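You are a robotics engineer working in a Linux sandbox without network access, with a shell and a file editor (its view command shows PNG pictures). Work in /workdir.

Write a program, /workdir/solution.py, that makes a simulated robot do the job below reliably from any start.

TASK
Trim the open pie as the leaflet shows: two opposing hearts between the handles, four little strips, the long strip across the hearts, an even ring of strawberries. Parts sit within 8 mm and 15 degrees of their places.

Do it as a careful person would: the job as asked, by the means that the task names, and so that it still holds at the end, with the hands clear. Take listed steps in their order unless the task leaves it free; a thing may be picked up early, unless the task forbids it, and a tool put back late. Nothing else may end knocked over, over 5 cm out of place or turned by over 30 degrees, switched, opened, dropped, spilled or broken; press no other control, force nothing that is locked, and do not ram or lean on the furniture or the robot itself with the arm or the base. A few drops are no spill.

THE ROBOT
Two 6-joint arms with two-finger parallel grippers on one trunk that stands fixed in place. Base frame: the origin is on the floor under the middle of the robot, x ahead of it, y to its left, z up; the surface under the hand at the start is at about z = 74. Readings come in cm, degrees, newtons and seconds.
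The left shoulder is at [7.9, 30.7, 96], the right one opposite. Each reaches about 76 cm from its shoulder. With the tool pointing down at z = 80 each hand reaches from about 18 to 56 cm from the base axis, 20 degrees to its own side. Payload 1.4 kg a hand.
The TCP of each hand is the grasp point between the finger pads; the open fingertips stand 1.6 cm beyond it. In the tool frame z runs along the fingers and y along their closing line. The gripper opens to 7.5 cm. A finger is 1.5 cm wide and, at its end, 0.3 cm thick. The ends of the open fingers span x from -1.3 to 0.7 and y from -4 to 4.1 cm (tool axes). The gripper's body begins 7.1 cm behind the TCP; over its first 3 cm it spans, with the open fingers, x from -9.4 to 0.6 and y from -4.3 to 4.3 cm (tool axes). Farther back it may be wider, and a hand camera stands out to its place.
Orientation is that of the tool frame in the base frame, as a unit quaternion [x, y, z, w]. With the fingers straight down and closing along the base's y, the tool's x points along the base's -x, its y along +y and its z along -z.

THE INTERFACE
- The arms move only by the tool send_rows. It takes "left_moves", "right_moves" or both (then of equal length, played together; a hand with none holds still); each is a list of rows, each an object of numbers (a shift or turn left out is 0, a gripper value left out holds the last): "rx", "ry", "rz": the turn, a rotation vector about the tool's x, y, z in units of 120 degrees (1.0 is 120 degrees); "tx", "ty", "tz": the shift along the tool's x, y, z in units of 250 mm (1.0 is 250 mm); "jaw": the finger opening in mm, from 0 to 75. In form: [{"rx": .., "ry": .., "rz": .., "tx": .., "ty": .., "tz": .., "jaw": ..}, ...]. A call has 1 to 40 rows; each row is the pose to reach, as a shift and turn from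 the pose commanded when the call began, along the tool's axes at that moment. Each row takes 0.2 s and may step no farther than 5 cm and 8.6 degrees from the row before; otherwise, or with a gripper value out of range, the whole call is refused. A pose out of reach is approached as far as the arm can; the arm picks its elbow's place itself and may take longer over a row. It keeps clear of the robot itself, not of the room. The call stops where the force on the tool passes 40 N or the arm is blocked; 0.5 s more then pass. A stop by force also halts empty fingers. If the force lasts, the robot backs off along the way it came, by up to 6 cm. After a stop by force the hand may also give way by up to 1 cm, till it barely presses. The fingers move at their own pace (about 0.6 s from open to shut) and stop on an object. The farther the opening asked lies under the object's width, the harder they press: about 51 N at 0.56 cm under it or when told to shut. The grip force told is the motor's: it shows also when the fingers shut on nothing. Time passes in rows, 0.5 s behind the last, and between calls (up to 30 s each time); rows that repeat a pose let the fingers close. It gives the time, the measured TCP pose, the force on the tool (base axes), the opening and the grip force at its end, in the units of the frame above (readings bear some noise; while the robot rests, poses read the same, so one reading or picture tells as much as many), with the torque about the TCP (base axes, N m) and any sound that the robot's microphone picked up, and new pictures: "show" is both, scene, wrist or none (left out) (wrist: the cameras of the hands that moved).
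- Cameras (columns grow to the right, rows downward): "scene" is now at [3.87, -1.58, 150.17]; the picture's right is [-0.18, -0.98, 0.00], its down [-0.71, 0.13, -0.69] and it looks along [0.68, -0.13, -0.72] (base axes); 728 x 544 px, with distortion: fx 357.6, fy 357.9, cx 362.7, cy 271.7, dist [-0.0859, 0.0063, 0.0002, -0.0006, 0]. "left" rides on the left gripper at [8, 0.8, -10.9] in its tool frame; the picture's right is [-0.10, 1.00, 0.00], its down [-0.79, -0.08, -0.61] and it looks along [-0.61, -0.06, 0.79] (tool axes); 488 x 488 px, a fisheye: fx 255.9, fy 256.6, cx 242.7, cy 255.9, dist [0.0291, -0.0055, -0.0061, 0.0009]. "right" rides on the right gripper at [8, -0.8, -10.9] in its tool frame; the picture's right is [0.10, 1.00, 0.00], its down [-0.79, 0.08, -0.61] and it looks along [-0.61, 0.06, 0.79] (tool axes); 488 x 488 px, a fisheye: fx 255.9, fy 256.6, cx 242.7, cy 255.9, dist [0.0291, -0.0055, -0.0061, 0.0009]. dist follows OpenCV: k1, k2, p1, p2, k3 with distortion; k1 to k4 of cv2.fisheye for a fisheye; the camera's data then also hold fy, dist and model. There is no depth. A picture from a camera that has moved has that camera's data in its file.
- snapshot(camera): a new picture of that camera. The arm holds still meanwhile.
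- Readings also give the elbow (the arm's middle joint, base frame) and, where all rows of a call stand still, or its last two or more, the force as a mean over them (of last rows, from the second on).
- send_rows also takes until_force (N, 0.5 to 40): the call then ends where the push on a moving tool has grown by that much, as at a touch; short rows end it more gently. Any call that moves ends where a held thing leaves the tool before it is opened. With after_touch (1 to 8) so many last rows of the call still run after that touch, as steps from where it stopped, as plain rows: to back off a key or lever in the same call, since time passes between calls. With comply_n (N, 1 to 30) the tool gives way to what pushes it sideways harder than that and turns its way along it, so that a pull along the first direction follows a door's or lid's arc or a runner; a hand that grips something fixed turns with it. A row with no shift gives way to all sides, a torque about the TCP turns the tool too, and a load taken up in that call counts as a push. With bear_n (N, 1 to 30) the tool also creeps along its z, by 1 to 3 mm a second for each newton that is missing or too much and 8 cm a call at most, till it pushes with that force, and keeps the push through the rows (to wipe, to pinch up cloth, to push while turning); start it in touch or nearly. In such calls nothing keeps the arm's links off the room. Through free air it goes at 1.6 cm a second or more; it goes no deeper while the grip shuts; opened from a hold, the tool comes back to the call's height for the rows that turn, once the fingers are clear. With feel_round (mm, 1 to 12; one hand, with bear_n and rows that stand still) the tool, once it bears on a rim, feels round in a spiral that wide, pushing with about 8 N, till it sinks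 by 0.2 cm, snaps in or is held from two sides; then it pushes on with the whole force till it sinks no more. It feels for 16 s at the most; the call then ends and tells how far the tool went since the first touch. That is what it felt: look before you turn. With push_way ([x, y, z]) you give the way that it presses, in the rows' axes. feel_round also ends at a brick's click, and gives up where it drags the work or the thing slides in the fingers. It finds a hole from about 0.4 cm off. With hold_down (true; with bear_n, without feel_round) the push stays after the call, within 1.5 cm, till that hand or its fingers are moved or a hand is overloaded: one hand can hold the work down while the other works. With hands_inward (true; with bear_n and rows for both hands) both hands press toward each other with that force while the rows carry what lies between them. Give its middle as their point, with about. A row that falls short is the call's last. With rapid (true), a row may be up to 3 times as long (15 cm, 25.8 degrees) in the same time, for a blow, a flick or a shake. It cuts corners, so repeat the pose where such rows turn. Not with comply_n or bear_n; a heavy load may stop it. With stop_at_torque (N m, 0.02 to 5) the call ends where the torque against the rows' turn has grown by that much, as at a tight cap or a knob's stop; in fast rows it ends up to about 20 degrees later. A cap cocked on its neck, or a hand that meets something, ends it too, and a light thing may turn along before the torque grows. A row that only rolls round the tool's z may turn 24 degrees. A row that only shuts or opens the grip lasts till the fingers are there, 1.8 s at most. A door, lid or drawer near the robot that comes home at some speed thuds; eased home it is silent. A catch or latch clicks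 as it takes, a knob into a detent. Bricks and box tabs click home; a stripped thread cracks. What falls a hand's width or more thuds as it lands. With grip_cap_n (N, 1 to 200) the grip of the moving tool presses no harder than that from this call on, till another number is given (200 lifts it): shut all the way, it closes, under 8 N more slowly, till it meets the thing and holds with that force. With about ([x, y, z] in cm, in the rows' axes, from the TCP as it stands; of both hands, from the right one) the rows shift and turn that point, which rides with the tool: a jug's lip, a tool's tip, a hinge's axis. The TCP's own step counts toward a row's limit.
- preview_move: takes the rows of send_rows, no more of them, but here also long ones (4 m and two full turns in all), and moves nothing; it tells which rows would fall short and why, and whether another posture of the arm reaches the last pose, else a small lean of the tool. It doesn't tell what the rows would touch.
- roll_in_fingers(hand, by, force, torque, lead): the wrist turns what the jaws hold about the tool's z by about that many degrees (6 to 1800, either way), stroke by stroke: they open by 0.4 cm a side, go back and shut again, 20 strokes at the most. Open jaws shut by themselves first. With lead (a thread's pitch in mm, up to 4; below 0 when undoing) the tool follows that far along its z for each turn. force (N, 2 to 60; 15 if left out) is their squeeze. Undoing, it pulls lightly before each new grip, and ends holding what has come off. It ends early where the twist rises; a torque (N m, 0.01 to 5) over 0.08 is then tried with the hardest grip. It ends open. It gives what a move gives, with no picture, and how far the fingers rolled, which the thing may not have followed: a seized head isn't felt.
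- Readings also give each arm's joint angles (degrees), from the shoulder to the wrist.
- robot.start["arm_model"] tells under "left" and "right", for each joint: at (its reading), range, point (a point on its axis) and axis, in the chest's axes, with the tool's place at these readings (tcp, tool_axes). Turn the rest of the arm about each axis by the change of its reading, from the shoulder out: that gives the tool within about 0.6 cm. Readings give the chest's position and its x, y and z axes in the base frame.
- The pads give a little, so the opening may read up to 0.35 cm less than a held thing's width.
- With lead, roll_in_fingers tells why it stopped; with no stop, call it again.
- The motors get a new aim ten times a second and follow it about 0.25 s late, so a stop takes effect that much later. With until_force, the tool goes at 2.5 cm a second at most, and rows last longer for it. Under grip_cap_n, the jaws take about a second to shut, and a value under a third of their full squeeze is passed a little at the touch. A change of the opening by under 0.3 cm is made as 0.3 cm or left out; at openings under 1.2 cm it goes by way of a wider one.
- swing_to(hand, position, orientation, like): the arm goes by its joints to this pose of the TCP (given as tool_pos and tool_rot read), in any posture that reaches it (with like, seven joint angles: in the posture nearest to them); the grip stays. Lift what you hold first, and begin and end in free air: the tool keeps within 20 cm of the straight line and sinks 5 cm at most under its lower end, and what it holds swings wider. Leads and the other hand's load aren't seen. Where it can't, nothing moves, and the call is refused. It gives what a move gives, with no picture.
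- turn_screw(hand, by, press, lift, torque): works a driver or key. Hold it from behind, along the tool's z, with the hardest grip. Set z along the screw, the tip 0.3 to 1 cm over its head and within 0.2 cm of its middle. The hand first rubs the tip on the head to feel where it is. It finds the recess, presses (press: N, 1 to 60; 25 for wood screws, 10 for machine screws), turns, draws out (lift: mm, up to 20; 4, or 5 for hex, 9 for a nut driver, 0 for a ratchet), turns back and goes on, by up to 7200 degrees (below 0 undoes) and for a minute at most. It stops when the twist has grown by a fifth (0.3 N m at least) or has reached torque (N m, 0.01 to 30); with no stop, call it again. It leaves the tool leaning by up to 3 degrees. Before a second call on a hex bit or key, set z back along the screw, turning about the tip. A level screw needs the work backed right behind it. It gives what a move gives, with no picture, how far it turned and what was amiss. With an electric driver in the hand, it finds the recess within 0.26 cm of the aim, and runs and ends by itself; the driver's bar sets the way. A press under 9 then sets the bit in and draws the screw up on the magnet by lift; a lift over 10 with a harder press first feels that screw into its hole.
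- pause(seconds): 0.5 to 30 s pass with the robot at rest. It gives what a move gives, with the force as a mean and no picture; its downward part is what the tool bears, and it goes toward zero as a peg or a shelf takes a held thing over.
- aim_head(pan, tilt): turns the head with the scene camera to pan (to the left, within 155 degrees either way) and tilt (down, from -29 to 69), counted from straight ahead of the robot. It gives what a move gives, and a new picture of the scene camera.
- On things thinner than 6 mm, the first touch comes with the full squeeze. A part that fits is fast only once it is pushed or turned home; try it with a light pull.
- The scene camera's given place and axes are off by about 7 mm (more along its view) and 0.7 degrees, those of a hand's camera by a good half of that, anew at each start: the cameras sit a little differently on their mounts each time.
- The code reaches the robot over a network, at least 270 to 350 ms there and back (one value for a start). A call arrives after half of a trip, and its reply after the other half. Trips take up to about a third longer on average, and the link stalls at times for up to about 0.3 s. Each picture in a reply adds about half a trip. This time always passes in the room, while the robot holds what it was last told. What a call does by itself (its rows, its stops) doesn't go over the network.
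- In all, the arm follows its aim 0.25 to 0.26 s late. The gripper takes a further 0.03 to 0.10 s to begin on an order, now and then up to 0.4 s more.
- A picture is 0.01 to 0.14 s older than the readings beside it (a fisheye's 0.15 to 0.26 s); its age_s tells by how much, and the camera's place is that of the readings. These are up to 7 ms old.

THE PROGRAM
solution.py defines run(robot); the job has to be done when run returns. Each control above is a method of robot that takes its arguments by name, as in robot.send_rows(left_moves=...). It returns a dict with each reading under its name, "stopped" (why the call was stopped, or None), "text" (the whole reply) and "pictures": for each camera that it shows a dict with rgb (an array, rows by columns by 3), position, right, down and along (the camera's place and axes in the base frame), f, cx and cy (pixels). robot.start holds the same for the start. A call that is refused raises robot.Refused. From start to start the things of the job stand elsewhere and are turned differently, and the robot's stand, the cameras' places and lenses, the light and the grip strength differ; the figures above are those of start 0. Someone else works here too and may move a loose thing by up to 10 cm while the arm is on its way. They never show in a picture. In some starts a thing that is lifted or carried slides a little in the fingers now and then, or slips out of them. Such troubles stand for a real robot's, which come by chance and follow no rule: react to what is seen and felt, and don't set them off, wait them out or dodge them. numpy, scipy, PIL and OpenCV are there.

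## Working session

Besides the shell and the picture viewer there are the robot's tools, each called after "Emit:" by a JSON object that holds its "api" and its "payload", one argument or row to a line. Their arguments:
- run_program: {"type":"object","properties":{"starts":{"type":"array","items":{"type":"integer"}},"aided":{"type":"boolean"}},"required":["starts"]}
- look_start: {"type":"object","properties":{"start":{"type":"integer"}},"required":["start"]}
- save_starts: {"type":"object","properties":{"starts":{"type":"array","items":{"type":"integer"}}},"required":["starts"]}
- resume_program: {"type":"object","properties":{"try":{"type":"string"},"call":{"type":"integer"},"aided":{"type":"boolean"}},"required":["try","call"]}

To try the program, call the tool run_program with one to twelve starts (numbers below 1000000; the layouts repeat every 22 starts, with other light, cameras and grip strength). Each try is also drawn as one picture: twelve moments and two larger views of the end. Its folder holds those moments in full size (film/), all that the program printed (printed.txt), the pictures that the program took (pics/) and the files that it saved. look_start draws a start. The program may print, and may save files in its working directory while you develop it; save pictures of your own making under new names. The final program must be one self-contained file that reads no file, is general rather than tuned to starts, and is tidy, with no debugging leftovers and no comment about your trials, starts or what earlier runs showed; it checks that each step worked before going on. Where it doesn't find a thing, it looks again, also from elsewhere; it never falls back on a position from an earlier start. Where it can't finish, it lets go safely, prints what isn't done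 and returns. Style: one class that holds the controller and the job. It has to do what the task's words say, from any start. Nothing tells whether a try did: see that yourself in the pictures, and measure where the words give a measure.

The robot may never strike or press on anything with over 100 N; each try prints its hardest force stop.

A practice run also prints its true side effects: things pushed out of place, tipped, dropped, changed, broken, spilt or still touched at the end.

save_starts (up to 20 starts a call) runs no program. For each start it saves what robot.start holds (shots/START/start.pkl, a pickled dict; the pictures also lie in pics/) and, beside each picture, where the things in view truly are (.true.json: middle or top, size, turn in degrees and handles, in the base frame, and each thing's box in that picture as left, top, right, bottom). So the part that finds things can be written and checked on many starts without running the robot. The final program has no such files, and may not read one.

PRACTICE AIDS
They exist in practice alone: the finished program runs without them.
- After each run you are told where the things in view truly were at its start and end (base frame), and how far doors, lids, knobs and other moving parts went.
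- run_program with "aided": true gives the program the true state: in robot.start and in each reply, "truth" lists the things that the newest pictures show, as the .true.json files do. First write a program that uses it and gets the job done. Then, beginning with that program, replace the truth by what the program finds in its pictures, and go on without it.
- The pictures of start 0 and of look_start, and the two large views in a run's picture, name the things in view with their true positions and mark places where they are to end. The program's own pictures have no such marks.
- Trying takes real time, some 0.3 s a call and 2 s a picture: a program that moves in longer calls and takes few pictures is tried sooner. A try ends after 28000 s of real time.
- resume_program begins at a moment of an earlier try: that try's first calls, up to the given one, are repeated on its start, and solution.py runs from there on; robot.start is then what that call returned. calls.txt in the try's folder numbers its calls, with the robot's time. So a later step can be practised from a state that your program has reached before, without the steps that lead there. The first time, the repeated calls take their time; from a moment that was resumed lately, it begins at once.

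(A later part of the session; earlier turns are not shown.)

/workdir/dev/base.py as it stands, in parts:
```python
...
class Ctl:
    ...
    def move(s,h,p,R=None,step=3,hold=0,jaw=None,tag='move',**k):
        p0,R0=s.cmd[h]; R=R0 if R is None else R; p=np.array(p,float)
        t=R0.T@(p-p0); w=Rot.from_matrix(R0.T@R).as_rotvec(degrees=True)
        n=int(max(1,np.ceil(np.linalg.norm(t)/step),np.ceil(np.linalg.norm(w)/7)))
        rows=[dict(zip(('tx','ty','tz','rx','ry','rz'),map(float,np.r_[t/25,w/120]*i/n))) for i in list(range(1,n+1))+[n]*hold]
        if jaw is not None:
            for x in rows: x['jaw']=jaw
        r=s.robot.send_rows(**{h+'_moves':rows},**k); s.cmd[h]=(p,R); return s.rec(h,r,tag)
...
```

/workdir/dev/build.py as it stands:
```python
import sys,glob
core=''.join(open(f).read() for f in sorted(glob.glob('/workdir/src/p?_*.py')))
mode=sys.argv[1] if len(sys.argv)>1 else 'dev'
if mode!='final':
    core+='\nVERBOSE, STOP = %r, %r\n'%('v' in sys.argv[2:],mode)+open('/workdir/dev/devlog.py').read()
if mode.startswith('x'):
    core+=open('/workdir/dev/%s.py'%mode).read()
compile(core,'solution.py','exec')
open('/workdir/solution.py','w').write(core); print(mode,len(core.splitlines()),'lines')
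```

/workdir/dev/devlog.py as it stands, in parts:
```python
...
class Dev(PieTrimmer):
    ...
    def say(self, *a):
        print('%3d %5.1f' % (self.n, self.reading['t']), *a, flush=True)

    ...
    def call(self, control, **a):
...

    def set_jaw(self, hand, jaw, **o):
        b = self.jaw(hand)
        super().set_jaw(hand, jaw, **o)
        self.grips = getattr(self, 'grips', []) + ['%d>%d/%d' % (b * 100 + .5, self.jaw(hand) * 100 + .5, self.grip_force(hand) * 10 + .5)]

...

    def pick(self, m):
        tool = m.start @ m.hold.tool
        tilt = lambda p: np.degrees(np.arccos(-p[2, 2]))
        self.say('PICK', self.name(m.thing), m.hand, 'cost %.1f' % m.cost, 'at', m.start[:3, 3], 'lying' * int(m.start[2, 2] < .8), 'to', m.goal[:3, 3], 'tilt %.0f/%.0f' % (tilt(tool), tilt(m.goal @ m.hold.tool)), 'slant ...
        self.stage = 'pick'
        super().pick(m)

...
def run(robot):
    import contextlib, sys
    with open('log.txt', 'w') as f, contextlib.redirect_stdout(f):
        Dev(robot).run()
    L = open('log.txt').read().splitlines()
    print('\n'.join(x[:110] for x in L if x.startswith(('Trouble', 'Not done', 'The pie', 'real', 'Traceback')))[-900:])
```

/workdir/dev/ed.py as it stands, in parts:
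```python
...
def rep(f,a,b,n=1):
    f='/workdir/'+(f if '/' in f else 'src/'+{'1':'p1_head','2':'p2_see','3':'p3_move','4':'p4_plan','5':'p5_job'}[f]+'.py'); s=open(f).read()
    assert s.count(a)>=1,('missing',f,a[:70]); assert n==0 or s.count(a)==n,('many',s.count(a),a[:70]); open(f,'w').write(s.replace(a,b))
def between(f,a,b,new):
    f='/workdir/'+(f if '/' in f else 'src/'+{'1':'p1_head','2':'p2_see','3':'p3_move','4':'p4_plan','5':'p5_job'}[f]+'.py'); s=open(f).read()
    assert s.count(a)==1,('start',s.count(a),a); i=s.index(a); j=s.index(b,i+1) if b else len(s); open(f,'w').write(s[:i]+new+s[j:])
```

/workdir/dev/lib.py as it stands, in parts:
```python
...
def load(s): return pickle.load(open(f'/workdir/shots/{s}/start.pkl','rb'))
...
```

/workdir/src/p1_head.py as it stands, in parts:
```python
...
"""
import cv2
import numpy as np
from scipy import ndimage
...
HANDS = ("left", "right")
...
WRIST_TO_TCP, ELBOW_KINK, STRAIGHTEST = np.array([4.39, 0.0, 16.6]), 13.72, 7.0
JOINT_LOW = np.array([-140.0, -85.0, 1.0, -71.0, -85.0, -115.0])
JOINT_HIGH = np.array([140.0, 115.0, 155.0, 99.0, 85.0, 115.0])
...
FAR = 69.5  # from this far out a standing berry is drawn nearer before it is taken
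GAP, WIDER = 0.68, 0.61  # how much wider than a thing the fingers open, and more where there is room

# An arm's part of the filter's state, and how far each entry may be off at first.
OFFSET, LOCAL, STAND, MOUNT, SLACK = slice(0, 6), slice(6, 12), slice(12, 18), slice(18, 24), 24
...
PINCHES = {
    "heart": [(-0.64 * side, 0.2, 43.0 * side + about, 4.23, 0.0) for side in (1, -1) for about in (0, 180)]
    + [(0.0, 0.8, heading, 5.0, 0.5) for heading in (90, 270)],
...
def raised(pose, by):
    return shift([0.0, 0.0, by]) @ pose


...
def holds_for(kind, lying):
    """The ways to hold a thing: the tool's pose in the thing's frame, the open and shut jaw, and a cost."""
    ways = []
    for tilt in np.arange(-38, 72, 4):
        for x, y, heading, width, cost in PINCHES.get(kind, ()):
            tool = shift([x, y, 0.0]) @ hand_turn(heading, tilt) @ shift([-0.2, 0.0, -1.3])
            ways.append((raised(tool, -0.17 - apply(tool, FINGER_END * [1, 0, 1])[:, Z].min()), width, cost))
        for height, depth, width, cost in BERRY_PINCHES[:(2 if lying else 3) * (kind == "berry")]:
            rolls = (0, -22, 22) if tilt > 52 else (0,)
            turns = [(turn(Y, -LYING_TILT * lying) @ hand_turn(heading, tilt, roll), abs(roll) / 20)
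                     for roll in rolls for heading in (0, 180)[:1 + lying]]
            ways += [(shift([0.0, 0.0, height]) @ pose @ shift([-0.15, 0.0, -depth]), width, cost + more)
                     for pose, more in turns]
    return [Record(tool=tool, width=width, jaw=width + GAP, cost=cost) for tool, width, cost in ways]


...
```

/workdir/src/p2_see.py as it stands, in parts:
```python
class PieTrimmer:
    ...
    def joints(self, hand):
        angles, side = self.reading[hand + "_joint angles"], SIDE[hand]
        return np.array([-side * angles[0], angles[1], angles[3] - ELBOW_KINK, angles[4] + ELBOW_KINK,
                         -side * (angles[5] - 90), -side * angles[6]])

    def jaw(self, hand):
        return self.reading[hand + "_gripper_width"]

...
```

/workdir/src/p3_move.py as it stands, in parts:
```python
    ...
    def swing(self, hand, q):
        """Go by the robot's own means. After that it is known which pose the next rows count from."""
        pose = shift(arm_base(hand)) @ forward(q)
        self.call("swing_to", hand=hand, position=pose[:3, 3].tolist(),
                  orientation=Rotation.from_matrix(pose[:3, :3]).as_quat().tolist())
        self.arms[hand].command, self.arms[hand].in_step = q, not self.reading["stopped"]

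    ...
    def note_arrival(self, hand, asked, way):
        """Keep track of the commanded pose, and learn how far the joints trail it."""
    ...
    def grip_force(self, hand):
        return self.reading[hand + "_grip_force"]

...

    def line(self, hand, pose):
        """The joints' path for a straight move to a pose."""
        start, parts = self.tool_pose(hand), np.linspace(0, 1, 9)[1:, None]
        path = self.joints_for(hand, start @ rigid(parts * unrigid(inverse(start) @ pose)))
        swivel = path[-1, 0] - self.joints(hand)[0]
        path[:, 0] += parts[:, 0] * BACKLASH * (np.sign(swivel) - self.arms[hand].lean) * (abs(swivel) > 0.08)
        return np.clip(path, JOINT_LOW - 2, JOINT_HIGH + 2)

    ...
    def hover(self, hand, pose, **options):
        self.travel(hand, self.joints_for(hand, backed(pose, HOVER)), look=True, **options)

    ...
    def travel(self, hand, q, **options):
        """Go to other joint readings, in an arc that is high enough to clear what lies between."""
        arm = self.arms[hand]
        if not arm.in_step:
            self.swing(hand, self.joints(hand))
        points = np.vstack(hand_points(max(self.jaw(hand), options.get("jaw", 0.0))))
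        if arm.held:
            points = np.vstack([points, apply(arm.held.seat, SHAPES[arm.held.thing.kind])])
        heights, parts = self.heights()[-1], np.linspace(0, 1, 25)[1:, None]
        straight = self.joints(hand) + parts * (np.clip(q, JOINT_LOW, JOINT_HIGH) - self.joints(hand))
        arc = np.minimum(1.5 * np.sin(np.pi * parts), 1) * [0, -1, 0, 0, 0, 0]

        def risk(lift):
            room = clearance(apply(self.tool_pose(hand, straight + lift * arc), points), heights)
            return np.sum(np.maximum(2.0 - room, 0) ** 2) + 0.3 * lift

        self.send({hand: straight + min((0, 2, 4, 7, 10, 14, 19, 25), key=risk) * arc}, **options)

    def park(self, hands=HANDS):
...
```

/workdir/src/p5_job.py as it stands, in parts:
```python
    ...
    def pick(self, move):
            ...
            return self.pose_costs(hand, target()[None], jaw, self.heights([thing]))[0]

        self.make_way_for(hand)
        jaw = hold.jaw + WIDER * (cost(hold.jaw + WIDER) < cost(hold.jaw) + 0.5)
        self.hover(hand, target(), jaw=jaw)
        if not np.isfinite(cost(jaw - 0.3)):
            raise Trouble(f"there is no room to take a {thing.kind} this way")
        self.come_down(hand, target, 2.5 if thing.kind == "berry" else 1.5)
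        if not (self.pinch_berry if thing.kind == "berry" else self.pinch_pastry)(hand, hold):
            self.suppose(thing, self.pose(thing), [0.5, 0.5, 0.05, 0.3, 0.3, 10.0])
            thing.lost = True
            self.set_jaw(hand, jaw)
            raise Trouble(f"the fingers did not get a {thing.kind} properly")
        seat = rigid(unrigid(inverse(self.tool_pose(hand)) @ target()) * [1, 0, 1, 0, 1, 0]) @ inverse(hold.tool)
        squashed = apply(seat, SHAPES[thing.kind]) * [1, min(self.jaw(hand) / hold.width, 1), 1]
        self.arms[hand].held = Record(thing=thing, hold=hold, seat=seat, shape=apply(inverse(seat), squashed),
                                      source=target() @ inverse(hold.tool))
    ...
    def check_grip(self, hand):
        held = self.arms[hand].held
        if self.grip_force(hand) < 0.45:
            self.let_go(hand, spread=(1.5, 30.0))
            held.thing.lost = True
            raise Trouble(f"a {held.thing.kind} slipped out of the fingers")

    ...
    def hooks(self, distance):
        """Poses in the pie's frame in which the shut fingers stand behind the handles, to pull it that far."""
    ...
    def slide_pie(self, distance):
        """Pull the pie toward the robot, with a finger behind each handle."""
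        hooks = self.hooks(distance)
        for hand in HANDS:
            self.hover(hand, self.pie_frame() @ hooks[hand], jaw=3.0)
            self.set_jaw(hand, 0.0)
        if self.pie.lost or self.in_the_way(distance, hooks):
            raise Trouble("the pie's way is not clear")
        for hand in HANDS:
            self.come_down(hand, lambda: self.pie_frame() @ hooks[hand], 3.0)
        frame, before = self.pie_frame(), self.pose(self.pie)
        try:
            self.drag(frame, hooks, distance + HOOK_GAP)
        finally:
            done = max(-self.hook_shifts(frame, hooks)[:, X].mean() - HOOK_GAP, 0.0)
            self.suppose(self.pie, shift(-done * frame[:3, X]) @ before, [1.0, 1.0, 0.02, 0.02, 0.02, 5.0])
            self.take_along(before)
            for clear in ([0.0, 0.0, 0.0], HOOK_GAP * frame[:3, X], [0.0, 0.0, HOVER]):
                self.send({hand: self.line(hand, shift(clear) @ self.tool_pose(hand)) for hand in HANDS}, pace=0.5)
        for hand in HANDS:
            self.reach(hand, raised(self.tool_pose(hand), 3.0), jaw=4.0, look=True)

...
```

```bash
cd /workdir && cat src/p2_see.py
```

```text
class PieTrimmer:
    def __init__(self, robot):
        self.robot, self.reading = robot, robot.start
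        self.state, self.spread = np.zeros(0), np.zeros((0, 0))
        self.head = self.allot(HEAD_SPREAD)
        self.arms = {hand: self.new_arm(hand) for hand in HANDS}
        self.pie = self.new_thing("pie")
        self.parts = [self.new_thing(kind) for kind, *_ in DESIGN]
        self.tint, self.looks = {}, 0
        self.ground = np.full(MAP_SHAPE, TABLE, np.float32)
        self.table, self.clutter = np.ones(MAP_SHAPE, bool), np.zeros(MAP_SHAPE, bool)
        self.reserved = np.zeros(MAP_SHAPE, bool)

    # ---- What is known: the filter's state ----

    def allot(self, spread):
        slots = np.arange(len(spread)) + len(self.state)
        self.state = np.r_[self.state, np.zeros(len(spread))]
        self.spread = np.pad(self.spread, (0, len(spread)))
        self.spread[slots, slots] = np.square(spread)
        return slots

    def new_arm(self, hand):
        q = self.joints(hand)
        mount = inverse(shift(arm_base(hand)) @ forward(q)) @ self.told_pose(self.reading["pictures"][hand])
        arm = Record(slots=self.allot(ARM_SPREAD), mount=mount, last_look=q, lean=0.0, command=q, in_step=False,
                     lag=FRICTION_LAG.copy(), sag=np.zeros(6), parked=False, held=None)
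        self.state[arm.slots[SLACK]] = BACKLASH
        return arm

    def new_thing(self, kind):
        return Record(kind=kind, slots=self.allot(np.zeros(6)), origin=None, hand=None, seen=-1, lost=True,
                      sought=False, place=None, setbacks=0, doubts=0)

    def joints(self, hand):
        angles, side = self.reading[hand + "_joint angles"], SIDE[hand]
        return np.array([-side * angles[0], angles[1], angles[3] - ELBOW_KINK, angles[4] + ELBOW_KINK,
                         -side * (angles[5] - 90), -side * angles[6]])

    def jaw(self, hand):
        return self.reading[hand + "_gripper_width"]

    def arm_errors(self, hand, state):
        """Where the arm's base truly is, and by how much its joints truly differ from their readings."""
        arm = self.arms[hand]
        errors = state[..., arm.slots]
        offset = errors[..., OFFSET] + errors[..., LOCAL]
        offset[..., 0] -= errors[..., SLACK] * arm.lean
        return shift(arm_base(hand)) @ rigid(errors[..., STAND]), offset

    def tool_pose(self, hand, q=None, state=None):
        base, offset = self.arm_errors(hand, self.state if state is None else state)
        return base @ forward((self.joints(hand) if q is None else q) + offset)

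    def joints_for(self, hand, pose):
        base, offset = self.arm_errors(hand, self.state)
        return backward(inverse(base) @ pose) - offset

    @staticmethod
    def told_pose(picture):
        pose = shift(picture["position"])
        left, _, right = np.linalg.svd(np.transpose([picture[axis] for axis in ("right", "down", "along")]))
        pose[:3, :3] = left @ right
        return pose

    def camera_pose(self, view, state=None):
        state = self.state if state is None else state
        if view.camera == "scene":
            return self.told_pose(view.lens) @ rigid(state[..., self.head])
        arm = self.arms[view.camera]
        return self.tool_pose(view.camera, state=state) @ arm.mount @ rigid(state[..., arm.slots[MOUNT]])

    def local_pose(self, thing, state=None):
        """A thing's pose in the room, or in the hand that holds it."""
        if thing.kind == "fingers":
            return thing.origin
        error = rigid((self.state if state is None else state)[..., thing.slots])
        pose = error @ thing.origin
        pose[..., :3, 3] = error[..., :3, 3] + thing.origin[:3, 3]
        return pose

    def pose(self, thing, state=None):
        pose = self.local_pose(thing, state)
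        return self.tool_pose(thing.hand, state=state) @ pose if thing.hand else pose

    def position(self, thing):
        return self.pose(thing)[:3, 3]

    def suppose(self, thing, pose, spread, hand=None):
        """Forget where the thing was, and take it to be about here."""
        thing.origin, thing.hand = pose, hand
        self.state[thing.slots] = self.spread[thing.slots] = self.spread[:, thing.slots] = 0
        self.spread[thing.slots, thing.slots] = np.square(spread)

    def suppose_resting(self, thing, spot, yaw, lying=False, spread=(1.5, 30.0)):
        floor, doubt = self.floor_under(thing, spot)
        pose = resting_pose(thing.kind, spot, floor, yaw, LYING_TILT * lying)
        rock = 0.02 if thing is self.pie else 0.3 + 10 * doubt
        spin = 0.0 if thing.kind == "berry" and not lying else spread[1]
        self.suppose(thing, pose, [spread[0], spread[0], doubt, rock, rock, spin])

    def floor_under(self, thing, spot):
        """The height of what a thing at this spot rests on, and how sure that is."""
        if thing is self.pie:
            return TABLE, 0.02
        if self.on_pie(spot):
            under = [other for other in self.resting() if other is not thing and other.kind == "heart"
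                     and thing.kind == "long strip" and length(self.position(other)[:2] - spot[:2]) < 5]
            return FILLING + PASTRY_THICKNESS * bool(under), 0.08
        around = self.ground[cells(spot[:2] + circle(1.5, 8))]
        if np.ptp(around) == 0:
            return float(around[0]), 0.04
        return (TABLE + BOARD) / 2, 0.4

    def on_pie(self, spot):
        return self.pie.origin is not None and length(spot[:2] - self.position(self.pie)[:2]) < 12.0

    def resting(self):
        return [part for part in self.parts if part.origin is not None and not part.hand]

    def is_lying(self, thing):
        return thing.kind == "berry" and self.pose(thing)[Z, Z] < 0.8

    def yaw(self, thing, pose=None):
        pose = self.pose(thing) if pose is None else pose
        return bearing(pose[:3, Z] if thing.kind == "berry" and pose[Z, Z] < 0.8 else pose[:3, X])

    # ---- Seeing ----

    def make_view(self, camera, picture):
        """Turn a picture into colour fields, and mark what the hand itself hides."""
        view = Record(camera=camera, lens=picture)
        image = cv2.GaussianBlur(np.asarray(picture["rgb"], np.float32), (0, 0), 0.8)
        view.hidden = np.ones(image.shape[:2], np.uint8)
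        view.hidden[4:-4, 4:-4] = 0
        if camera != "scene":
            rows, columns = np.indices(view.hidden.shape)
            view.hidden[np.hypot(columns - picture["cx"], rows - picture["cy"]) > 1.08 * picture["f"]] = 1
        if camera not in self.tint:
            pixels = self.pixels(view, np.c_[(*combinations(np.arange(28, 76), np.arange(-70, 40)),
                                              np.full(48 * 110, TABLE))])
            colours = sample(image, pixels)[:, 0]
            grey = colours[(colours.min(1) > 50) & (np.ptp(colours, axis=1) < 0.22 * colours.max(1))]
            self.tint[camera] = np.median(grey / grey.mean(1, keepdims=True), 0) if len(grey) else np.ones(3)
        view.image = image / self.tint[camera].astype(np.float32)
        red, green, blue = np.moveaxis(view.image, -1, 0)
        redness = (red - green) / (red + green + 8)
        cream = np.clip(((green - blue) / (green + blue + 30) - 0.2 * np.maximum(redness, 0)) / 0.085, 0, 1)
        ripe = 1.15 * np.log(np.maximum(red - green, 17) + 10) + 2.35 * np.maximum((red - blue) / (red + blue + 8), 0.45)
        view.fields = {"ripe": cv2.morphologyEx(ripe - 4.85, cv2.MORPH_CLOSE, disc(2)), "red": np.clip(redness / 0.45, 0, 1), "cream": cream,
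                       "pale": np.clip((0.38 - redness) / 0.3, 0, 1), "filling": np.clip((redness - 0.12) / 0.4, 0, 1),
                       "blue": np.clip((blue - red) / (blue + red + 20) / 0.065, 0, 1),
                       "dark": -np.log(red + 12) / 0.7, "bright": np.log(red + 12) / 0.3}
        return view

    def pixels(self, view, points):
        return project(view.lens, apply(inverse(self.camera_pose(view)), points))

    def hide_hand(self, view):
        jaw, tool = self.jaw(view.camera), self.tool_pose(view.camera)
        for solid in (*fingers(FINGER_END, jaw), *fingers(FINGER_ROOT, jaw), PALM, MOTOR):
            fill_hull(view.hidden, self.pixels(view, apply(tool, solid)), 1, rim=3)

    def silhouettes(self, view, things, rim):
        mask = np.zeros_like(view.hidden)
        into_camera = inverse(self.camera_pose(view))
        for thing in things:
            points = apply(into_camera @ self.pose(thing), SHAPES[thing.kind])
            if unit(points.mean(0))[Z] > 0.1:
                fill_hull(mask, project(view.lens, points), 1, rim)
        return mask

    def crust_mask(self, view):
        mask, pie = self.silhouettes(view, [self.pie], 1), self.pose(self.pie)
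        filling = filling_outline((inverse(pie) @ self.camera_pose(view))[:3, 3])[0] * [0.97, 0.97, 1]
        fill_hull(mask, self.pixels(view, apply(pie, filling)), 0)
        return mask

    def edges_of(self, view, thing, eye):
        """The outlines of a thing that can be followed: points, normals, colour fields and model error."""
        if thing.kind == "pie":
            return [(*filling_outline(eye), ["filling"], 0.08), (*handles_outline(eye), ["blue"], 0.06)]
        if thing.kind == "fingers":
            pairs = [outline(finger, eye, 70) for finger in fingers(FINGER_END, self.jaw(view.camera))]
            return [(points[points[:, Z] > -0.5], normals[points[:, Z] > -0.5], ["dark"], 0.03)
                    for points, normals in pairs]
        points, normals = outline(self.arms[thing.hand].held.shape if thing.hand else SHAPES[thing.kind], eye, 40)
        real = (thing.kind != "heart") | (abs(points[:, X]) > 0.9) | (points[:, Y] < 0)
        if thing.kind == "berry":
            return [(points, normals, *((["ripe"], 0.12) if self.is_on_pie(thing) else (["red", "ripe"], 0.035)))]
        return [(points[real], normals[real], ["pale", "cream"], 0.035)]

    def fit(self, view, thing):
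        """Pull a thing's outline onto the edges in a view. Gives the filter's update and how well it fits."""
        camera_slots = self.head if view.camera == "scene" else self.arms[view.camera].slots
        slots = thing.slots if thing.hand and thing.kind != "fingers" else np.r_[camera_slots, thing.slots]
        prior = self.spread[np.ix_(slots, slots)]
        nudges = np.zeros((len(slots) + 1, len(self.state)))
        nudges[np.arange(len(slots)) + 1, slots] = 1e-3
        others = [other for other in self.parts if other is not thing and not other.lost]
        covered = self.silhouettes(view, others, 2) | view.hidden
        if thing.kind in PINCHES and not self.pie.lost:
            covered |= self.crust_mask(view)
        behind_pie = covered | self.silhouettes(view, [self.pie] * (thing is not self.pie and not self.pie.lost), 2)
        change, reach, focal = np.zeros(len(slots)), None, view.lens["f"]
        result = Record(shown=0.0, misfit=1.0, surprise=0.0, gain=None)
        for rounds_left in range(12, 0, -1):
            states = self.state + nudges
            states[:, slots] += change
            poses = self.pose(thing, states)
            relative = inverse(self.camera_pose(view, states)) @ poses
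            if unit(relative[0, :3, 3])[Z] < 0.2:
                return result
            found, total, shown = [], 0, 0
            for points, normals, fields, error in self.edges_of(view, thing, inverse(relative[0])[:3, 3]):
                if not len(points):
                    continue
                seen_at = apply(relative, points)
                normals = normals @ relative[0, :3, :3].T
                pixels = project(view.lens, seen_at[0])
                across = unit(project(view.lens, seen_at[0] + 0.01 * normals) - pixels)
                scale = focal / length(seen_at[0])
                slope = 1e3 * np.einsum("nkj,kj->kn", seen_at[1:] - seen_at[0], normals) * scale[:, None]
                if reach is None:
                    reach = np.clip(2 + 2.5 * np.sqrt(np.sum(slope @ prior * slope, 1).mean()), 4, 70)
                offset, good = find_edges([view.fields[name] for name in fields], pixels, across, reach)
                low = apply(poses[0], points)[:, Z] < FILLING - 0.5
                free = [np.where(low, sample(behind_pie, at, 1)[:, 0], sample(covered, at, 1)[:, 0]) == 0
                        for at in (pixels, pixels + offset[:, None] * across)]
                total, shown = total + len(points), shown + free[0].sum()
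                miss = np.sum(rays(view.lens, pixels + offset[:, None] * across) * normals, 1) * focal
                found.append(np.c_[miss, np.hypot(0.3, error * scale), slope][good & free[0] & free[1]])
            found = np.vstack(found)
            result.shown = shown / total
            if len(found) < 8:
                return Record(shown=result.shown, misfit=1.0, surprise=0.0, gain=None)
            miss, noise, slope = found[:, 0], found[:, 1], found[:, 2:]
            weight = 1 / (1 + (miss / np.maximum(reach / 2, 2 * noise)) ** 2) ** 2 / noise ** 2
            weight *= min(1.0, (30 if thing is self.pie else 12) / shown)
            weights = np.diag(weight) - np.outer(weight, weight) / (weight.sum() + 4.0)
            information = slope.T @ weights @ slope
            solver = np.linalg.inv(np.eye(len(slots)) + information @ prior)
            gain = solver @ slope.T @ weights @ (miss + slope @ change)
            step, change = slope @ (prior @ gain - change), prior @ gain
            if reach <= 3 and (abs(step).max() < 0.3 or rounds_left == 1):
                break
            reach = max(3.0, min(0.65 * reach, 3.0 * 1.6 ** (rounds_left - 3)))
        miss = miss - step
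        miss -= np.clip(np.median(miss), -1, 1)
        result.misfit = (np.minimum((miss / (3 * noise)) ** 2, 1).sum() + shown - len(miss)) / shown
        result.surprise, result.slots = gain @ prior @ gain, slots
        result.gain, result.shrink = gain, solver @ information
        return result

    def accept(self, thing, fit):
        link = self.spread[:, fit.slots]
        self.state += link @ fit.gain
        self.spread -= link @ fit.shrink @ link.T
        self.spread = (self.spread + self.spread.T) / 2
        thing.seen, thing.lost, thing.sought, thing.doubts = self.looks, False, False, 0

    def try_guess(self, view, thing, guess):
        self.suppose_resting(thing, *guess, spread=(2.0, 12.0) if thing is self.pie else (0.6, 25.0))
        return self.fit(view, thing)

    def best_guess(self, view, thing, spot):
        """The resting pose (spot, yaw, lying) near a spot in which a thing fits a view best, and its misfit."""
        if thing.kind == "berry":
            in_ring = self.on_pie(spot) and any(length(self.goals(index)[0, :2, 3] - spot[:2]) < 0.9 for index in RING)
            guesses = [(spot, 0.0, False)] + [(spot, yaw, True) for yaw in range(0, 360, 45) if not in_ring]
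        else:
            count = {"heart": 10, "little strip": 5, "long strip": 12, "pie": 12}[thing.kind]
            guesses = [(spot, yaw, False) for yaw in np.arange(count) * SYMMETRY[thing.kind] / count]
        before, scores = (self.state.copy(), self.spread.copy(), thing.origin), []
        for guess in guesses:
            fit = self.try_guess(view, thing, guess)
            scores.append(fit.misfit + 0.04 * guess[2] + (fit.shown < 0.45))
        self.state, self.spread, thing.origin = before
        return Record(guess=guesses[np.argmin(scores)], misfit=min(scores))

    def adopt(self, view, thing, guess):
        before = None if thing.origin is None else self.pose(thing)
        fit = self.try_guess(view, thing, guess)
        if fit.gain is not None:
            self.accept(thing, fit)
        if thing is self.pie and before is not None:
            self.take_along(before)

    def take_along(self, before):
        """The pie has moved from this pose, and with it all that lies on it."""
        after = min(alike("pie", self.pose(self.pie)), key=lambda pose: -pose[:3, X] @ before[:3, X])
        self.pie.origin = self.pie.origin @ inverse(self.pose(self.pie)) @ after
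        for part in self.resting():
            if length(self.position(part)[:2] - before[:2, 3]) < 12.0:
                self.suppose(part, after @ inverse(before) @ self.pose(part), [0.3, 0.3, 0.08, 1.0, 1.0, 2.0])

    def follow(self, view, thing):
        """Check a thing at the place where it is believed to be. A part on the pie is given one more chance."""
        fit = self.fit(view, thing)
        good = fit.shown > 0.3 and fit.misfit < 0.45 and fit.surprise < 25
        eye = self.camera_pose(view)[:3, 3]
        distance = length(self.position(thing) - eye)
        near = distance < 36 and (eye[Z] - FILLING > 0.42 * distance or not self.is_on_pie(thing))
        gone = fit.shown > 0.6 and (near or view.camera == "scene") and (fit.misfit > 0.6 or fit.surprise > 25)
        settled = thing is not self.pie and self.is_on_pie(thing) and not thing.lost
        thing.doubts += gone
        vague = not good or thing.kind == "berry" and fit.misfit > 0.12
        if near and fit.shown > 0.6 and (thing.doubts > 1 if settled else vague):
            best = self.best_guess(view, thing, self.position(thing))
            if best.misfit < (0.6 * fit.misfit if good else 0.3) and not self.is_taken(thing, best.guess[0]):
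                return self.adopt(view, thing, best.guess)
        if good:
            self.accept(thing, fit)
        elif gone and thing.doubts > settled:
            thing.lost = True

    def follow_held(self, view, hand):
        """See how the thing sits in the fingers; it may have slid."""
        held = self.arms[hand].held
        for spread, misfit in ((SEATED, 0.25), (SLID, 0.3)):
            self.suppose(held.thing, held.seat, spread, hand)
            fit = self.fit(view, held.thing)
            if fit.misfit < misfit and fit.surprise < 12:
                self.accept(held.thing, fit)
                held.seat = self.local_pose(held.thing) if spread is SLID else held.seat
                return
        self.suppose(held.thing, held.seat, SEATED, hand)

    def is_taken(self, thing, spot):
        return any(other is not thing and other.kind == thing.kind and not other.lost
                   and length(self.position(other)[:2] - spot[:2]) < 1.5 for other in self.resting())

    def candidates(self, view, kind):
        """Spots where a patch of the kind's colour and size shows that no known thing accounts for."""
        known = [thing for thing in self.parts if not thing.lost and kind != "pie"]
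        mask = view.fields["red" if kind in ("berry", "pie") else "cream"] > 0.55
        if kind == "berry" and not self.pie.lost:
            filling = mask & (self.silhouettes(view, [self.pie], 2) > 0)
            fallen = any(part.lost and part.origin is not None and part.kind == kind for part in self.parts)
            level = np.median(view.fields["ripe"][filling]) + 0.6 if fallen and filling.any() else np.inf
            mask &= ~filling | (view.fields["ripe"] > level)
        mask &= (view.hidden == 0) & (self.silhouettes(view, known, 2) == 0)
        mask = cv2.morphologyEx(mask.astype(np.uint8), cv2.MORPH_OPEN, disc(1))
        mask = cv2.morphologyEx(mask, cv2.MORPH_CLOSE, disc(1))
        count, labels, stats, middles = cv2.connectedComponentsWithStats(mask)
        least, most = {"heart": (7, 26), "little strip": (2, 9), "long strip": (6, 22),
                       "berry": (2.5, 24), "pie": (100, 480)}[kind]
        camera, spots = self.camera_pose(view), []
        for label in np.flatnonzero(stats[1:, cv2.CC_STAT_AREA] > 15) + 1:
            pixels = middles[label][None]
            if kind == "berry":
                depth = ndimage.gaussian_filter(ndimage.distance_transform_edt(labels == label), 1.0)
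                tops = (depth == ndimage.maximum_filter(depth, 5)) & (depth > 0.7 * depth.max())
                pixels = np.argwhere(tops)[:4, ::-1]
            for ray in rays(view.lens, pixels) @ camera[:3, :3].T:
                if ray[Z] > -0.2:
                    continue
                upper, lower = (camera[:3, 3] + ray * (height - camera[Z, 3]) / ray[Z]
                                for height in (FILLING + 0.4, BOARD + (0.9 if kind == "berry" else 0.4)))
                spot = upper if kind == "pie" or self.on_pie(upper) else lower
                area = stats[label, cv2.CC_STAT_AREA] * (length(spot - camera[:3, 3]) / view.lens["f"]) ** 2
                by_table = self.table[cells(spot[:2] + circle(8.0))].any() and not self.clutter[cells(spot)]
                if least < area < most and by_table and min(self.reaches(spot)) < 81:
                    spots.append(spot)
        return spots

    def discover(self, view, kind):
        """Give the lost things of a kind the unexplained patches that fit best."""
        lost = [thing for thing in (self.pie, *self.parts) if thing.kind == kind and thing.lost and not thing.hand]
        finds = [self.best_guess(view, lost[0], spot) for spot in (self.candidates(view, kind) if lost else [])]
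        for find in sorted(finds, key=lambda find: find.misfit):
            spot = find.guess[0]
            lost.sort(key=lambda thing: 15 if thing.origin is None else length(self.position(thing) - spot))
            if lost and find.misfit < 0.35 and not self.is_taken(lost[0], spot):
                self.adopt(view, lost.pop(0), find.guess)

    def study(self, view):
        """Bring everything that is known up to date with a view."""
        self.looks += 1
        if view.camera != "scene":
            arm, q = self.arms[view.camera], self.joints(view.camera)
            kept, slots = 0.93 * np.exp(-length(q - arm.last_look) / 50), arm.slots[LOCAL]
            arm.last_look = q
            self.state[slots] *= kept
            self.spread[slots] *= kept
            self.spread[:, slots] *= kept
            self.spread[slots, slots] += (1 - kept ** 2) * LOCAL_SPREAD ** 2
            if not arm.held:
                tips = Record(kind="fingers", slots=np.zeros(0, int), origin=np.eye(4), hand=view.camera)
                fit = self.fit(view, tips)
                if fit.misfit < 0.4:
                    self.accept(tips, fit)
            self.hide_hand(view)
            if arm.held:
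                self.follow_held(view, view.camera)
        if self.pie.origin is not None:
            self.follow(view, self.pie)
        self.discover(view, "pie")
        middle = self.camera_pose(view)[:3, 3]
        for thing in sorted(self.resting(), key=lambda part: length(self.position(part) - middle)):
            self.follow(view, thing)
        for kind in ("long strip", "heart", "little strip", "berry"):
            self.discover(view, kind)

    def map_table(self, view):
        """Map the table's top, the two boards on it, and whatever else stands there."""
        rows, columns = np.indices(MAP_SHAPE).reshape(2, -1)
        points = np.c_[np.c_[rows, columns] * CELL + MAP_CORNER, np.full(len(rows), BOARD)]
        pixels = self.pixels(view, points).reshape(MAP_SHAPE + (2,))
        image = np.log(cv2.GaussianBlur(view.image, (0, 0), 1.2) + 10)
        rough = np.hypot(cv2.Sobel(image, -1, 1, 0), cv2.Sobel(image, -1, 0, 1)).max(2) / 8
        plain = (rough < 0.022) & (np.ptp(image, axis=2) < 0.17) & (view.hidden == 0)
        patches = []
        for field, narrowest in ((plain, 6), (view.fields["red"] > 0.6, 12)):
            mask = cv2.morphologyEx(sample(field.astype(np.uint8), pixels), cv2.MORPH_OPEN, disc(narrowest))
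            _, labels, stats, _ = cv2.connectedComponentsWithStats(mask, connectivity=4)
            patches.append(labels == np.argmax(stats[1:, cv2.CC_STAT_AREA]) + 1)
        table, accounted = np.zeros(MAP_SHAPE, np.uint8), patches[0].astype(np.uint8)
        fill_hull(table, np.argwhere(patches[0])[:, ::-1], 1)
        fill_hull(accounted, np.argwhere(patches[1])[:, ::-1], 1, rim=int(6 / CELL))
        self.table, self.ground[:] = table > 0, TABLE
        for field in (image.min(2) / 0.2, view.fields["red"] / 0.4):
            corners = find_board(sample(field, pixels))
            fill_hull(self.ground, corners, BOARD)
            fill_hull(accounted, corners, 1, rim=int(3 / CELL))
        unknown = (self.table & (accounted == 0)).astype(np.uint8)
        self.clutter = cv2.morphologyEx(unknown, cv2.MORPH_OPEN, disc(5.5 / CELL)) > 0
```

```bash
cd /workdir && cat dev/ed.py && ls runs 2>/dev/null | tail -3; ls | head -30; cat dev/lg.sh; python - <<'E'
import pickle,glob,numpy as np
R=[]
for f in sorted(glob.glob('/workdir/*/029_start*/calls.pkl'))+sorted(glob.glob('/workdir/*/*/029_start*/calls.pkl')):
    for c in pickle.load(open(f,'rb')):
        for h in c['hands']:
            r=c['r']; R.append((r[h+'_joint angles'][3]-13.72, np.linalg.norm(r[h+'_ft_force'])))
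R=np.array(R); print(len(R))
for a,b in zip([-5,2,4,6,8,10,12,15,20,30,50],[2,4,6,8,10,12,15,20,30,50,200]):
    m=(R[:,0]>=a)&(R[:,0]<b)
    if m.any(): print(a,b,m.sum(),np.percentile(R[m,1],[50,90,100]).round(1))
E
```

```text
import sys
def rep(f,a,b,n=1):
    f='/workdir/'+(f if '/' in f else 'src/'+{'1':'p1_head','2':'p2_see','3':'p3_move','4':'p4_plan','5':'p5_job'}[f]+'.py'); s=open(f).read()
    assert s.count(a)>=1,('missing',f,a[:70]); assert n==0 or s.count(a)==n,('many',s.count(a),a[:70]); open(f,'w').write(s.replace(a,b))
def between(f,a,b,new):
    f='/workdir/'+(f if '/' in f else 'src/'+{'1':'p1_head','2':'p2_see','3':'p3_move','4':'p4_plan','5':'p5_job'}[f]+'.py'); s=open(f).read()
    assert s.count(a)==1,('start',s.count(a),a); i=s.index(a); j=s.index(b,i+1) if b else len(s); open(f,'w').write(s[:i]+new+s[j:])
035_start5
035_start7
035_start8
dev
pics
runs
shots
solution.py
src
start0
tmp
#!/bin/bash
# lg.sh RUN [pattern] : short log
f=$(ls -d /workdir/runs/*$1 | tail -1)/log.txt
grep -E "${2:-PICK|PUT|RAKE|Trouble|SEARCH|SLID| grip |Not done|The pie}" $f | sed 's/array//g; s/  */ /g; s/\[ /[/g; s/ \]/]/g; s/; the commanded pose is now the measured one//' | cut -c1-${3:-170}
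5496
2 4 3 [2.4 4.  4.5]
4 6 5 [4.6 5.8 6.4]
6 8 2 [2.5 3.2 3.4]
8 10 6 [5.  6.9 7.2]
10 12 9 [3.8 6.2 7.7]
12 15 18 [4.  7.2 9.1]
15 20 56 [ 3.3  7.2 10.9]
20 30 193 [ 3.9  7.7 14.2]
30 50 1267 [ 2.7  7.  14.5]
50 200 3937 [ 2.5  5.7 15. ]
```

```bash
cd /workdir && cp -r src tmp/src_029 && cat > tmp/e1.py <<'E'
import sys; sys.path.insert(0,'/workdir/dev')
from ed import *
rep('1','JOINT_LOW = np.array([-140.0, -85.0, 1.0,','JOINT_LOW = np.array([-140.0, -85.0, 6.0,')
rep('1','''GAP, WIDER = 0.68, 0.61  # how much wider than a thing the fingers open, and more where there is room
''','''GAP, WIDER = 0.68, 0.61  # how much wider than a thing the fingers open, and more where there is room
JAW_STEP, NARROW = 0.3, 1.16  # the fingers' shortest move, and the opening under which they move by way of a wider one
''')
rep('1','43.0 * side + about, 4.23, 0.0)','43.0 * side + about, 4.3, 0.0)')
rep('1','raised(tool, -0.17 - apply','raised(tool, -0.11 - apply')
between('3','    def set_jaw(','    def line(','''    def set_jaw(self, hand, *openings):
        """Ask for these openings in turn, 0.2 s apart."""
        rows = [{"jaw": 10.0 * min(opening, 7.5)} for opening in (*openings, openings[-1])]
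        self.call("send_rows", **{hand + "_moves": rows}, show="none")
        self.note_arrival(hand, self.arms[hand].command, np.zeros(6))

    def feels_grip(self, hand, least):
        """Whether the fingers press with this force. Where one reading leaves a doubt, up to three are taken."""
        forces = [self.reading[hand + "_grip_force"]]
        while len(forces) < 3 and abs(np.mean(forces) - least) < 0.3:
            self.call("pause", seconds=0.5)
            forces.append(self.reading[hand + "_grip_force"])
        return np.mean(forces) > least

    def pinch(self, hand, hold, least):
        """Take hold of soft food: one shortest step from just beside it, and from a little nearer if that is loose.

        Fingers that are held back from the opening asked press on, so that order is taken back while they move.
        """
        for attempt in range(5):
            if attempt:
                self.set_jaw(hand, hold.jaw)
            self.set_jaw(hand, hold.width + JAW_STEP - 0.03 - 0.08 * attempt)
            start = self.jaw(hand)
            self.set_jaw(hand, start - JAW_STEP - 0.02, max(start - JAW_STEP / 2, NARROW))
            self.call("pause", seconds=0.5)
            if self.feels_grip(hand, least):
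                reached = self.jaw(hand)
                self.set_jaw(hand, reached + 0.045 if reached < NARROW - 0.14 else max(reached + 0.09, NARROW))
                return True
        return False

''')
rep('3','''        if not arm.in_step:
            self.swing(hand, self.joints(hand))
''','''        if not arm.in_step:
            with contextlib.suppress(self.robot.Refused):
                self.swing(hand, self.joints(hand))
''')
rep('1','import cv2\n','import contextlib\n\nimport cv2\n')
rep('5','''        if not (self.pinch_berry if thing.kind == "berry" else self.pinch_pastry)(hand, hold):''','''        if not self.pinch(hand, hold, 0.8 if thing.kind == "berry" else 0.6):''')
rep('5','''        if self.grip_force(hand) < 0.45:
''','''        if held.thing.seen < self.looks and not self.feels_grip(hand, 0.25):
''')
rep('5','''        hooks = self.hooks(distance)
        for hand in HANDS:
            self.hover(''','''        hooks = self.hooks(distance)
        self.park()
        for hand in HANDS:
            self.hover(''')
between('dev/devlog.py','    def set_jaw(','    def pick(','''    def set_jaw(self, hand, *a):
        super().set_jaw(hand, *a)
        self.grips = getattr(self, 'grips', []) + ['%d/%d' % (self.jaw(hand) * 100 + .5, self.reading[hand + '_grip_force'] * 10 + .5)]

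    def feels_grip(self, hand, least):
        ok = super().feels_grip(hand, least)
        self.grips = getattr(self, 'grips', []) + ['(%d/%d)' % (self.jaw(hand) * 100 + .5, self.reading[hand + '_grip_force'] * 10 + .5)]
        return ok

    def pinch(self, hand, hold, *a):
        self.grips = []
        ok = super().pinch(hand, hold, *a)
        self.say('     grip', ok, 'w%.2f' % hold.width, *self.grips)
        return ok

    def let_go(self, hand, **o):
        self.say('     letgo', self.jaw(hand), self.reading[hand + '_grip_force'])
        super().let_go(hand, **o)

''')
E
python tmp/e1.py && grep -n "grip_force\|rows=\|cap=" src/*.py; python dev/build.py dev; grep -h "left the tool\|STOPPED" runs/029_start*/log.txt runs/035_start*/log.txt | sed 's/^ *[0-9]* *[0-9.]* //' | cut -c1-200 | sort | uniq -c | sort -rn | head -20
```

```text
src/p3_move.py:84:        forces = [self.reading[hand + "_grip_force"]]
src/p3_move.py:87:            forces.append(self.reading[hand + "_grip_force"])
dev 1744 lines
     39 STOPPED stopped in row 1 (right hand): the held thing left the tool; the commanded pose is now the measured one
     38 STOPPED stopped in row 1 (left hand): the held thing left the tool; the commanded pose is now the measured one
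      6 STOPPED stopped in row 8 (right hand): the arm was blocked (hand on something outside); the commanded pose is now the measured one
      3 STOPPED stopped in row 8 (left hand): the arm was blocked (hand on something outside); the commanded pose is now the measured one
      2 Trouble: stopped in row 1 (right hand): the held thing left the tool; the commanded pose is now the measured one
      2 Trouble: stopped in row 1 (left hand): the held thing left the tool; the commanded pose is now the measured one
      2 STOPPED stopped in row 6 (right hand): the arm was blocked (hand on something outside); the commanded pose is now the measured one
      1 Trouble: stopped in row 9 (right hand): the held thing left the tool; the commanded pose is now the measured one
      1 Trouble: stopped in row 5 (right hand): the held thing left the tool; the commanded pose is now the measured one
      1 Trouble: stopped in row 4 (right hand): the held thing left the tool; the commanded pose is now the measured one
      1 STOPPED stopped in row 9 (right hand): the held thing left the tool; the commanded pose is now the measured one
      1 STOPPED stopped in row 7 (right hand): the arm was blocked (hand on something outside); the commanded pose is now the measured one
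      1 STOPPED stopped in row 6 (right hand): the force on the tool passed its limit at 40 N (the readings are from after the stop); the commanded pose is now the measured one
      1 STOPPED stopped in row 6 (left hand): the arm was blocked (hand on something outside); the commanded pose is now the measured one
      1 STOPPED stopped in row 5 (right hand): the held thing left the tool; the commanded pose is now the measured one
      1 STOPPED stopped in row 4 (right hand): the held thing left the tool; the commanded pose is now the measured one
      1 STOPPED stopped in row 1 (right hand): the force on the tool passed its limit at 40 N (the readings are from after the stop); the commanded pose is now the measured one
```

```bash
cd /workdir && python - <<'E'
import pickle,glob,numpy as np,collections
C=collections.Counter()
for f in sorted(glob.glob('/workdir/runs/035_start*/calls.pkl')):
    L=pickle.load(open(f,'rb'))
    for i,c in enumerate(L):
        if c['r']['stopped'] and 'left the tool' in c['r']['stopped']:
            h=c['hands'][0]
            s=' '.join('%s%.2f/%.1f/z%.2f'%('P' if x['control']=='pause' else '',x['r'][h+'_gripper_width'],x['r'][h+'_grip_force'],x['r'][h+'_tool_pos'][2]) for x in L[i-3:i+2])
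            C[f]+=1
            if C[f]<=3: print(f[14:26],i,s)
print(C)
E
```

```text
035_start11/ 293 3.94/3.8/z76.56 P3.94/4.1/z76.56 5.11/0.0/z76.55 4.21/0.5/z76.55 4.06/2.3/z76.55
Counter({'/workdir/runs/035_start11/calls.pkl': 1})
```

```bash
cd /workdir && grep -c "left the tool" runs/029_start*/log.txt runs/035_start*/log.txt; grep -B3 -A2 "row 1 .*left the tool" runs/029_start1/log.txt | cut -c1-170 | head -40
```

```text
runs/029_start0/log.txt:10
runs/029_start1/log.txt:21
runs/029_start10/log.txt:8
runs/029_start11/log.txt:7
runs/029_start2/log.txt:3
runs/029_start3/log.txt:6
runs/029_start4/log.txt:5
runs/029_start5/log.txt:5
runs/029_start6/log.txt:3
runs/029_start7/log.txt:3
runs/029_start8/log.txt:5
runs/029_start9/log.txt:10
runs/035_start11/log.txt:1
runs/035_start2/log.txt:0
runs/035_start3/log.txt:0
runs/035_start5/log.txt:0
runs/035_start7/log.txt:0
runs/035_start8/log.txt:0
 91 262.5    look left pick 0.1s cam [ 0.02  0.2  -0.21 -0.09  0.27  0.01] seen 10 pie
 92 265.2    look left pick 0.1s cam [ 0.01  0.02 -0.   -0.07 -0.01 -0.  ] seen 9 
 94 269.4      settled [ 0.03 -0.03  0.05]
 96 272.8 STOPPED stopped in row 1 (left hand): the held thing left the tool; the commanded pose is now the measured one
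101 280.3      grip True 556>438/1 438>395/8 395>508/0 508>427/1 427>388/16 3.88 1.3
102 283.1    look left pick 0.1s cam [-0.   -0.06 -0.07  0.17 -0.03 -0.06] seen 10  held True [-0.14  0.02  0.01 -0.41 -0.17 -1.47]
--
114 320.0    look right pick 0.1s cam [-0.02  0.07  0.03 -0.37  0.02 -0.06] seen 1 pie
115 322.7    look right pick 0.1s cam [ 0.01 -0.01  0.01 -0.07  0.06  0.04] seen 1 pie
118 328.6      settled [-0.19  0.03 -0.1 ]
120 331.9 STOPPED stopped in row 1 (right hand): the held thing left the tool; the commanded pose is now the measured one
121 333.4      grip True 556>438/0 438>381/30 3.81 4.2
122 336.2    look right pick 0.1s cam [-0.01 -0.01 -0.02  0.07 -0.05 -0.02] seen 1 pie held True [-0.06 -0.02  0.05  0.08  0.21  1.12]
--
133 367.7    look left pick 0.1s cam [ 0.02 -0.    0.01  0.09  0.01  0.09] seen 6 
134 370.0      settled [-0.01 -0.03 -0.11]
137 374.1      grip True 549>438/1 438>395/23 3.95 2.9
138 375.0 STOPPED stopped in row 1 (left hand): the held thing left the tool; the commanded pose is now the measured one
Trouble: stopped in row 1 (left hand): the held thing left the tool; the commanded pose is now the measured one
139 377.8    look left pick 0.1s cam [-0.02 -0.07 -0.01  0.04  0.01  0.  ] seen 5  held False [0. 0. 0. 0. 0. 0.]
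141 384.2    look left put 0.1s cam [-0.02  0.03 -0.17  0.35  0.42  0.05] seen 6  held True [-0.01 -0.04  0.04 -0.48  0.41 -0.17]
--
147 397.2    look left pick 0.1s cam [ 0.05  0.07  0.06 -0.17  0.02  0.11] seen 6 
148 399.9    look left pick 0.1s cam [-0.01 -0.01 -0.02  0.05  0.1  -0.01] seen 7 
149 402.2      settled [0.02 0.07 0.01]
151 405.0 STOPPED stopped in row 1 (left hand): the held thing left the tool; the commanded pose is now the measured one
152 406.5      grip True 553>434/0 434>388/24 3.88 3.0
153 409.2    look left pick 0.1s cam [ 0.01 -0.07 -0.06  0.16 -0.02  0.02] seen 6  held True [-0.09 -0.04 -0.   -0.47  0.21  0.05]
--
163 446.0    look right pick 0.1s cam [-0.03 -0.1  -0.11  0.51 -0.3  -0.33] seen 5 
164 448.7    look right pick 0.1s cam [ 0.04  0.04  0.02  0.    0.05 -0.11] seen 5 
166 452.8      settled [-0.05  0.06 -0.04]
168 456.0 STOPPED stopped in row 1 (right hand): the held thing left the tool; the commanded pose is now the measured one
169 457.5      grip True 273>171/1 171>126/17 1.26 2.0
170 460.2    look right pick 0.0s cam [-0.02 -0.13 -0.04  0.21 -0.09  0.02] seen 5  held True [-0.07  0.   -0.   -0.06  1.15  0.05]
--
223 598.0    look left pick 0.0s cam [-0.07 -0.   -0.07  0.03 -0.05 -0.1 ] seen 1 
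224 600.6    look left pick 0.0s cam [-0.06  0.01 -0.03 -0.05 -0.07 -0.07] seen 1 
225 602.9      settled [-0.08 -0.   -0.16]
235 618.0 STOPPED stopped in row 1 (left hand): the held thing left the tool; the commanded pose is now the measured one
```

```bash
cd /workdir && ls runs/029_start4 | grep -v "^s[0-9]" ; ls runs/029_start4/film runs/029_start4/pics | head -30; ls dev; cat runs/029_start4/printed.txt | head -20
```

```text
calls.pkl
calls.txt
end.pkl
film
film.png
log.txt
pics
printed.txt
solution.py
world.pkl
runs/029_start4/film:
00_0s.png
01_39s.png
02_92s.png
03_135s.png
04_194s.png
05_307s.png
06_429s.png
07_659s.png
08_773s.png
09_903s.png
10_1117s.png
11_1247s.png

runs/029_start4/pics:
000_left.json
000_left.png
000_right.json
000_right.png
000_scene.json
000_scene.png
003_scene.json
003_scene.png
006_left.json
006_left.png
008_left.json
008_left.png
010_left.json
010_left.png
012_left.json
a1.py
a10.py
a2.py
a3.py
a4.py
a5.py
a6.py
a7.py
a8.py
a9.py
air.py
air2.py
b1.py
b2.py
b3.py
b4.py
base.py
build.py
c1.py
c2.py
cl.py
d1.py
d2.py
d3.py
d4.py
d5.py
d6.py
devlog.py
e1.py
e2.py
e3.py
e4.py
e5.py
e6.py
e7.py
e8.py
e9.py
ed.py
exp1.py
f1.py
f2.py
far.py
fit.py
fr.py
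g1.py
g2.py
g3.py
g4.py
g5.py
g6.py
g7.py
gf.py
lg.sh
lib.py
m1.py
m2.py
m3.py
off.py
plot.py
show.py
t1.py
t2.py
t3.py
t4.py
xair3.py
xair4.py
xbody.py
xdepth.py
xfar.py
xgrip.py
xhold.py
xrake.py
xv9.py
xvar.py
Trouble: a pose was out of reach
Trouble: a pose was out of reach
Trouble: it found no way there; nothing moved
Trouble: it found no way there; nothing moved
Trouble: it found no way there; nothing moved
Trouble: it found no way there; nothing moved
Trouble: it found no way there; nothing moved
Trouble: it found no way there; nothing moved
Trouble: it found no way there; nothing moved
Trouble: it found no way there; nothing moved
Trouble: it found no way there; nothing moved
Trouble: it found no way there; nothing moved
Trouble: it found no way there; nothing moved
Trouble: it found no way there; nothing moved
Trouble: it found no way there; nothing moved
Trouble: a pose was out of reach
Trouble: a pose was out of reach
Trouble: a berry is not where it was
The pie is trimmed.
real 1036 s, cpu 51 s
```

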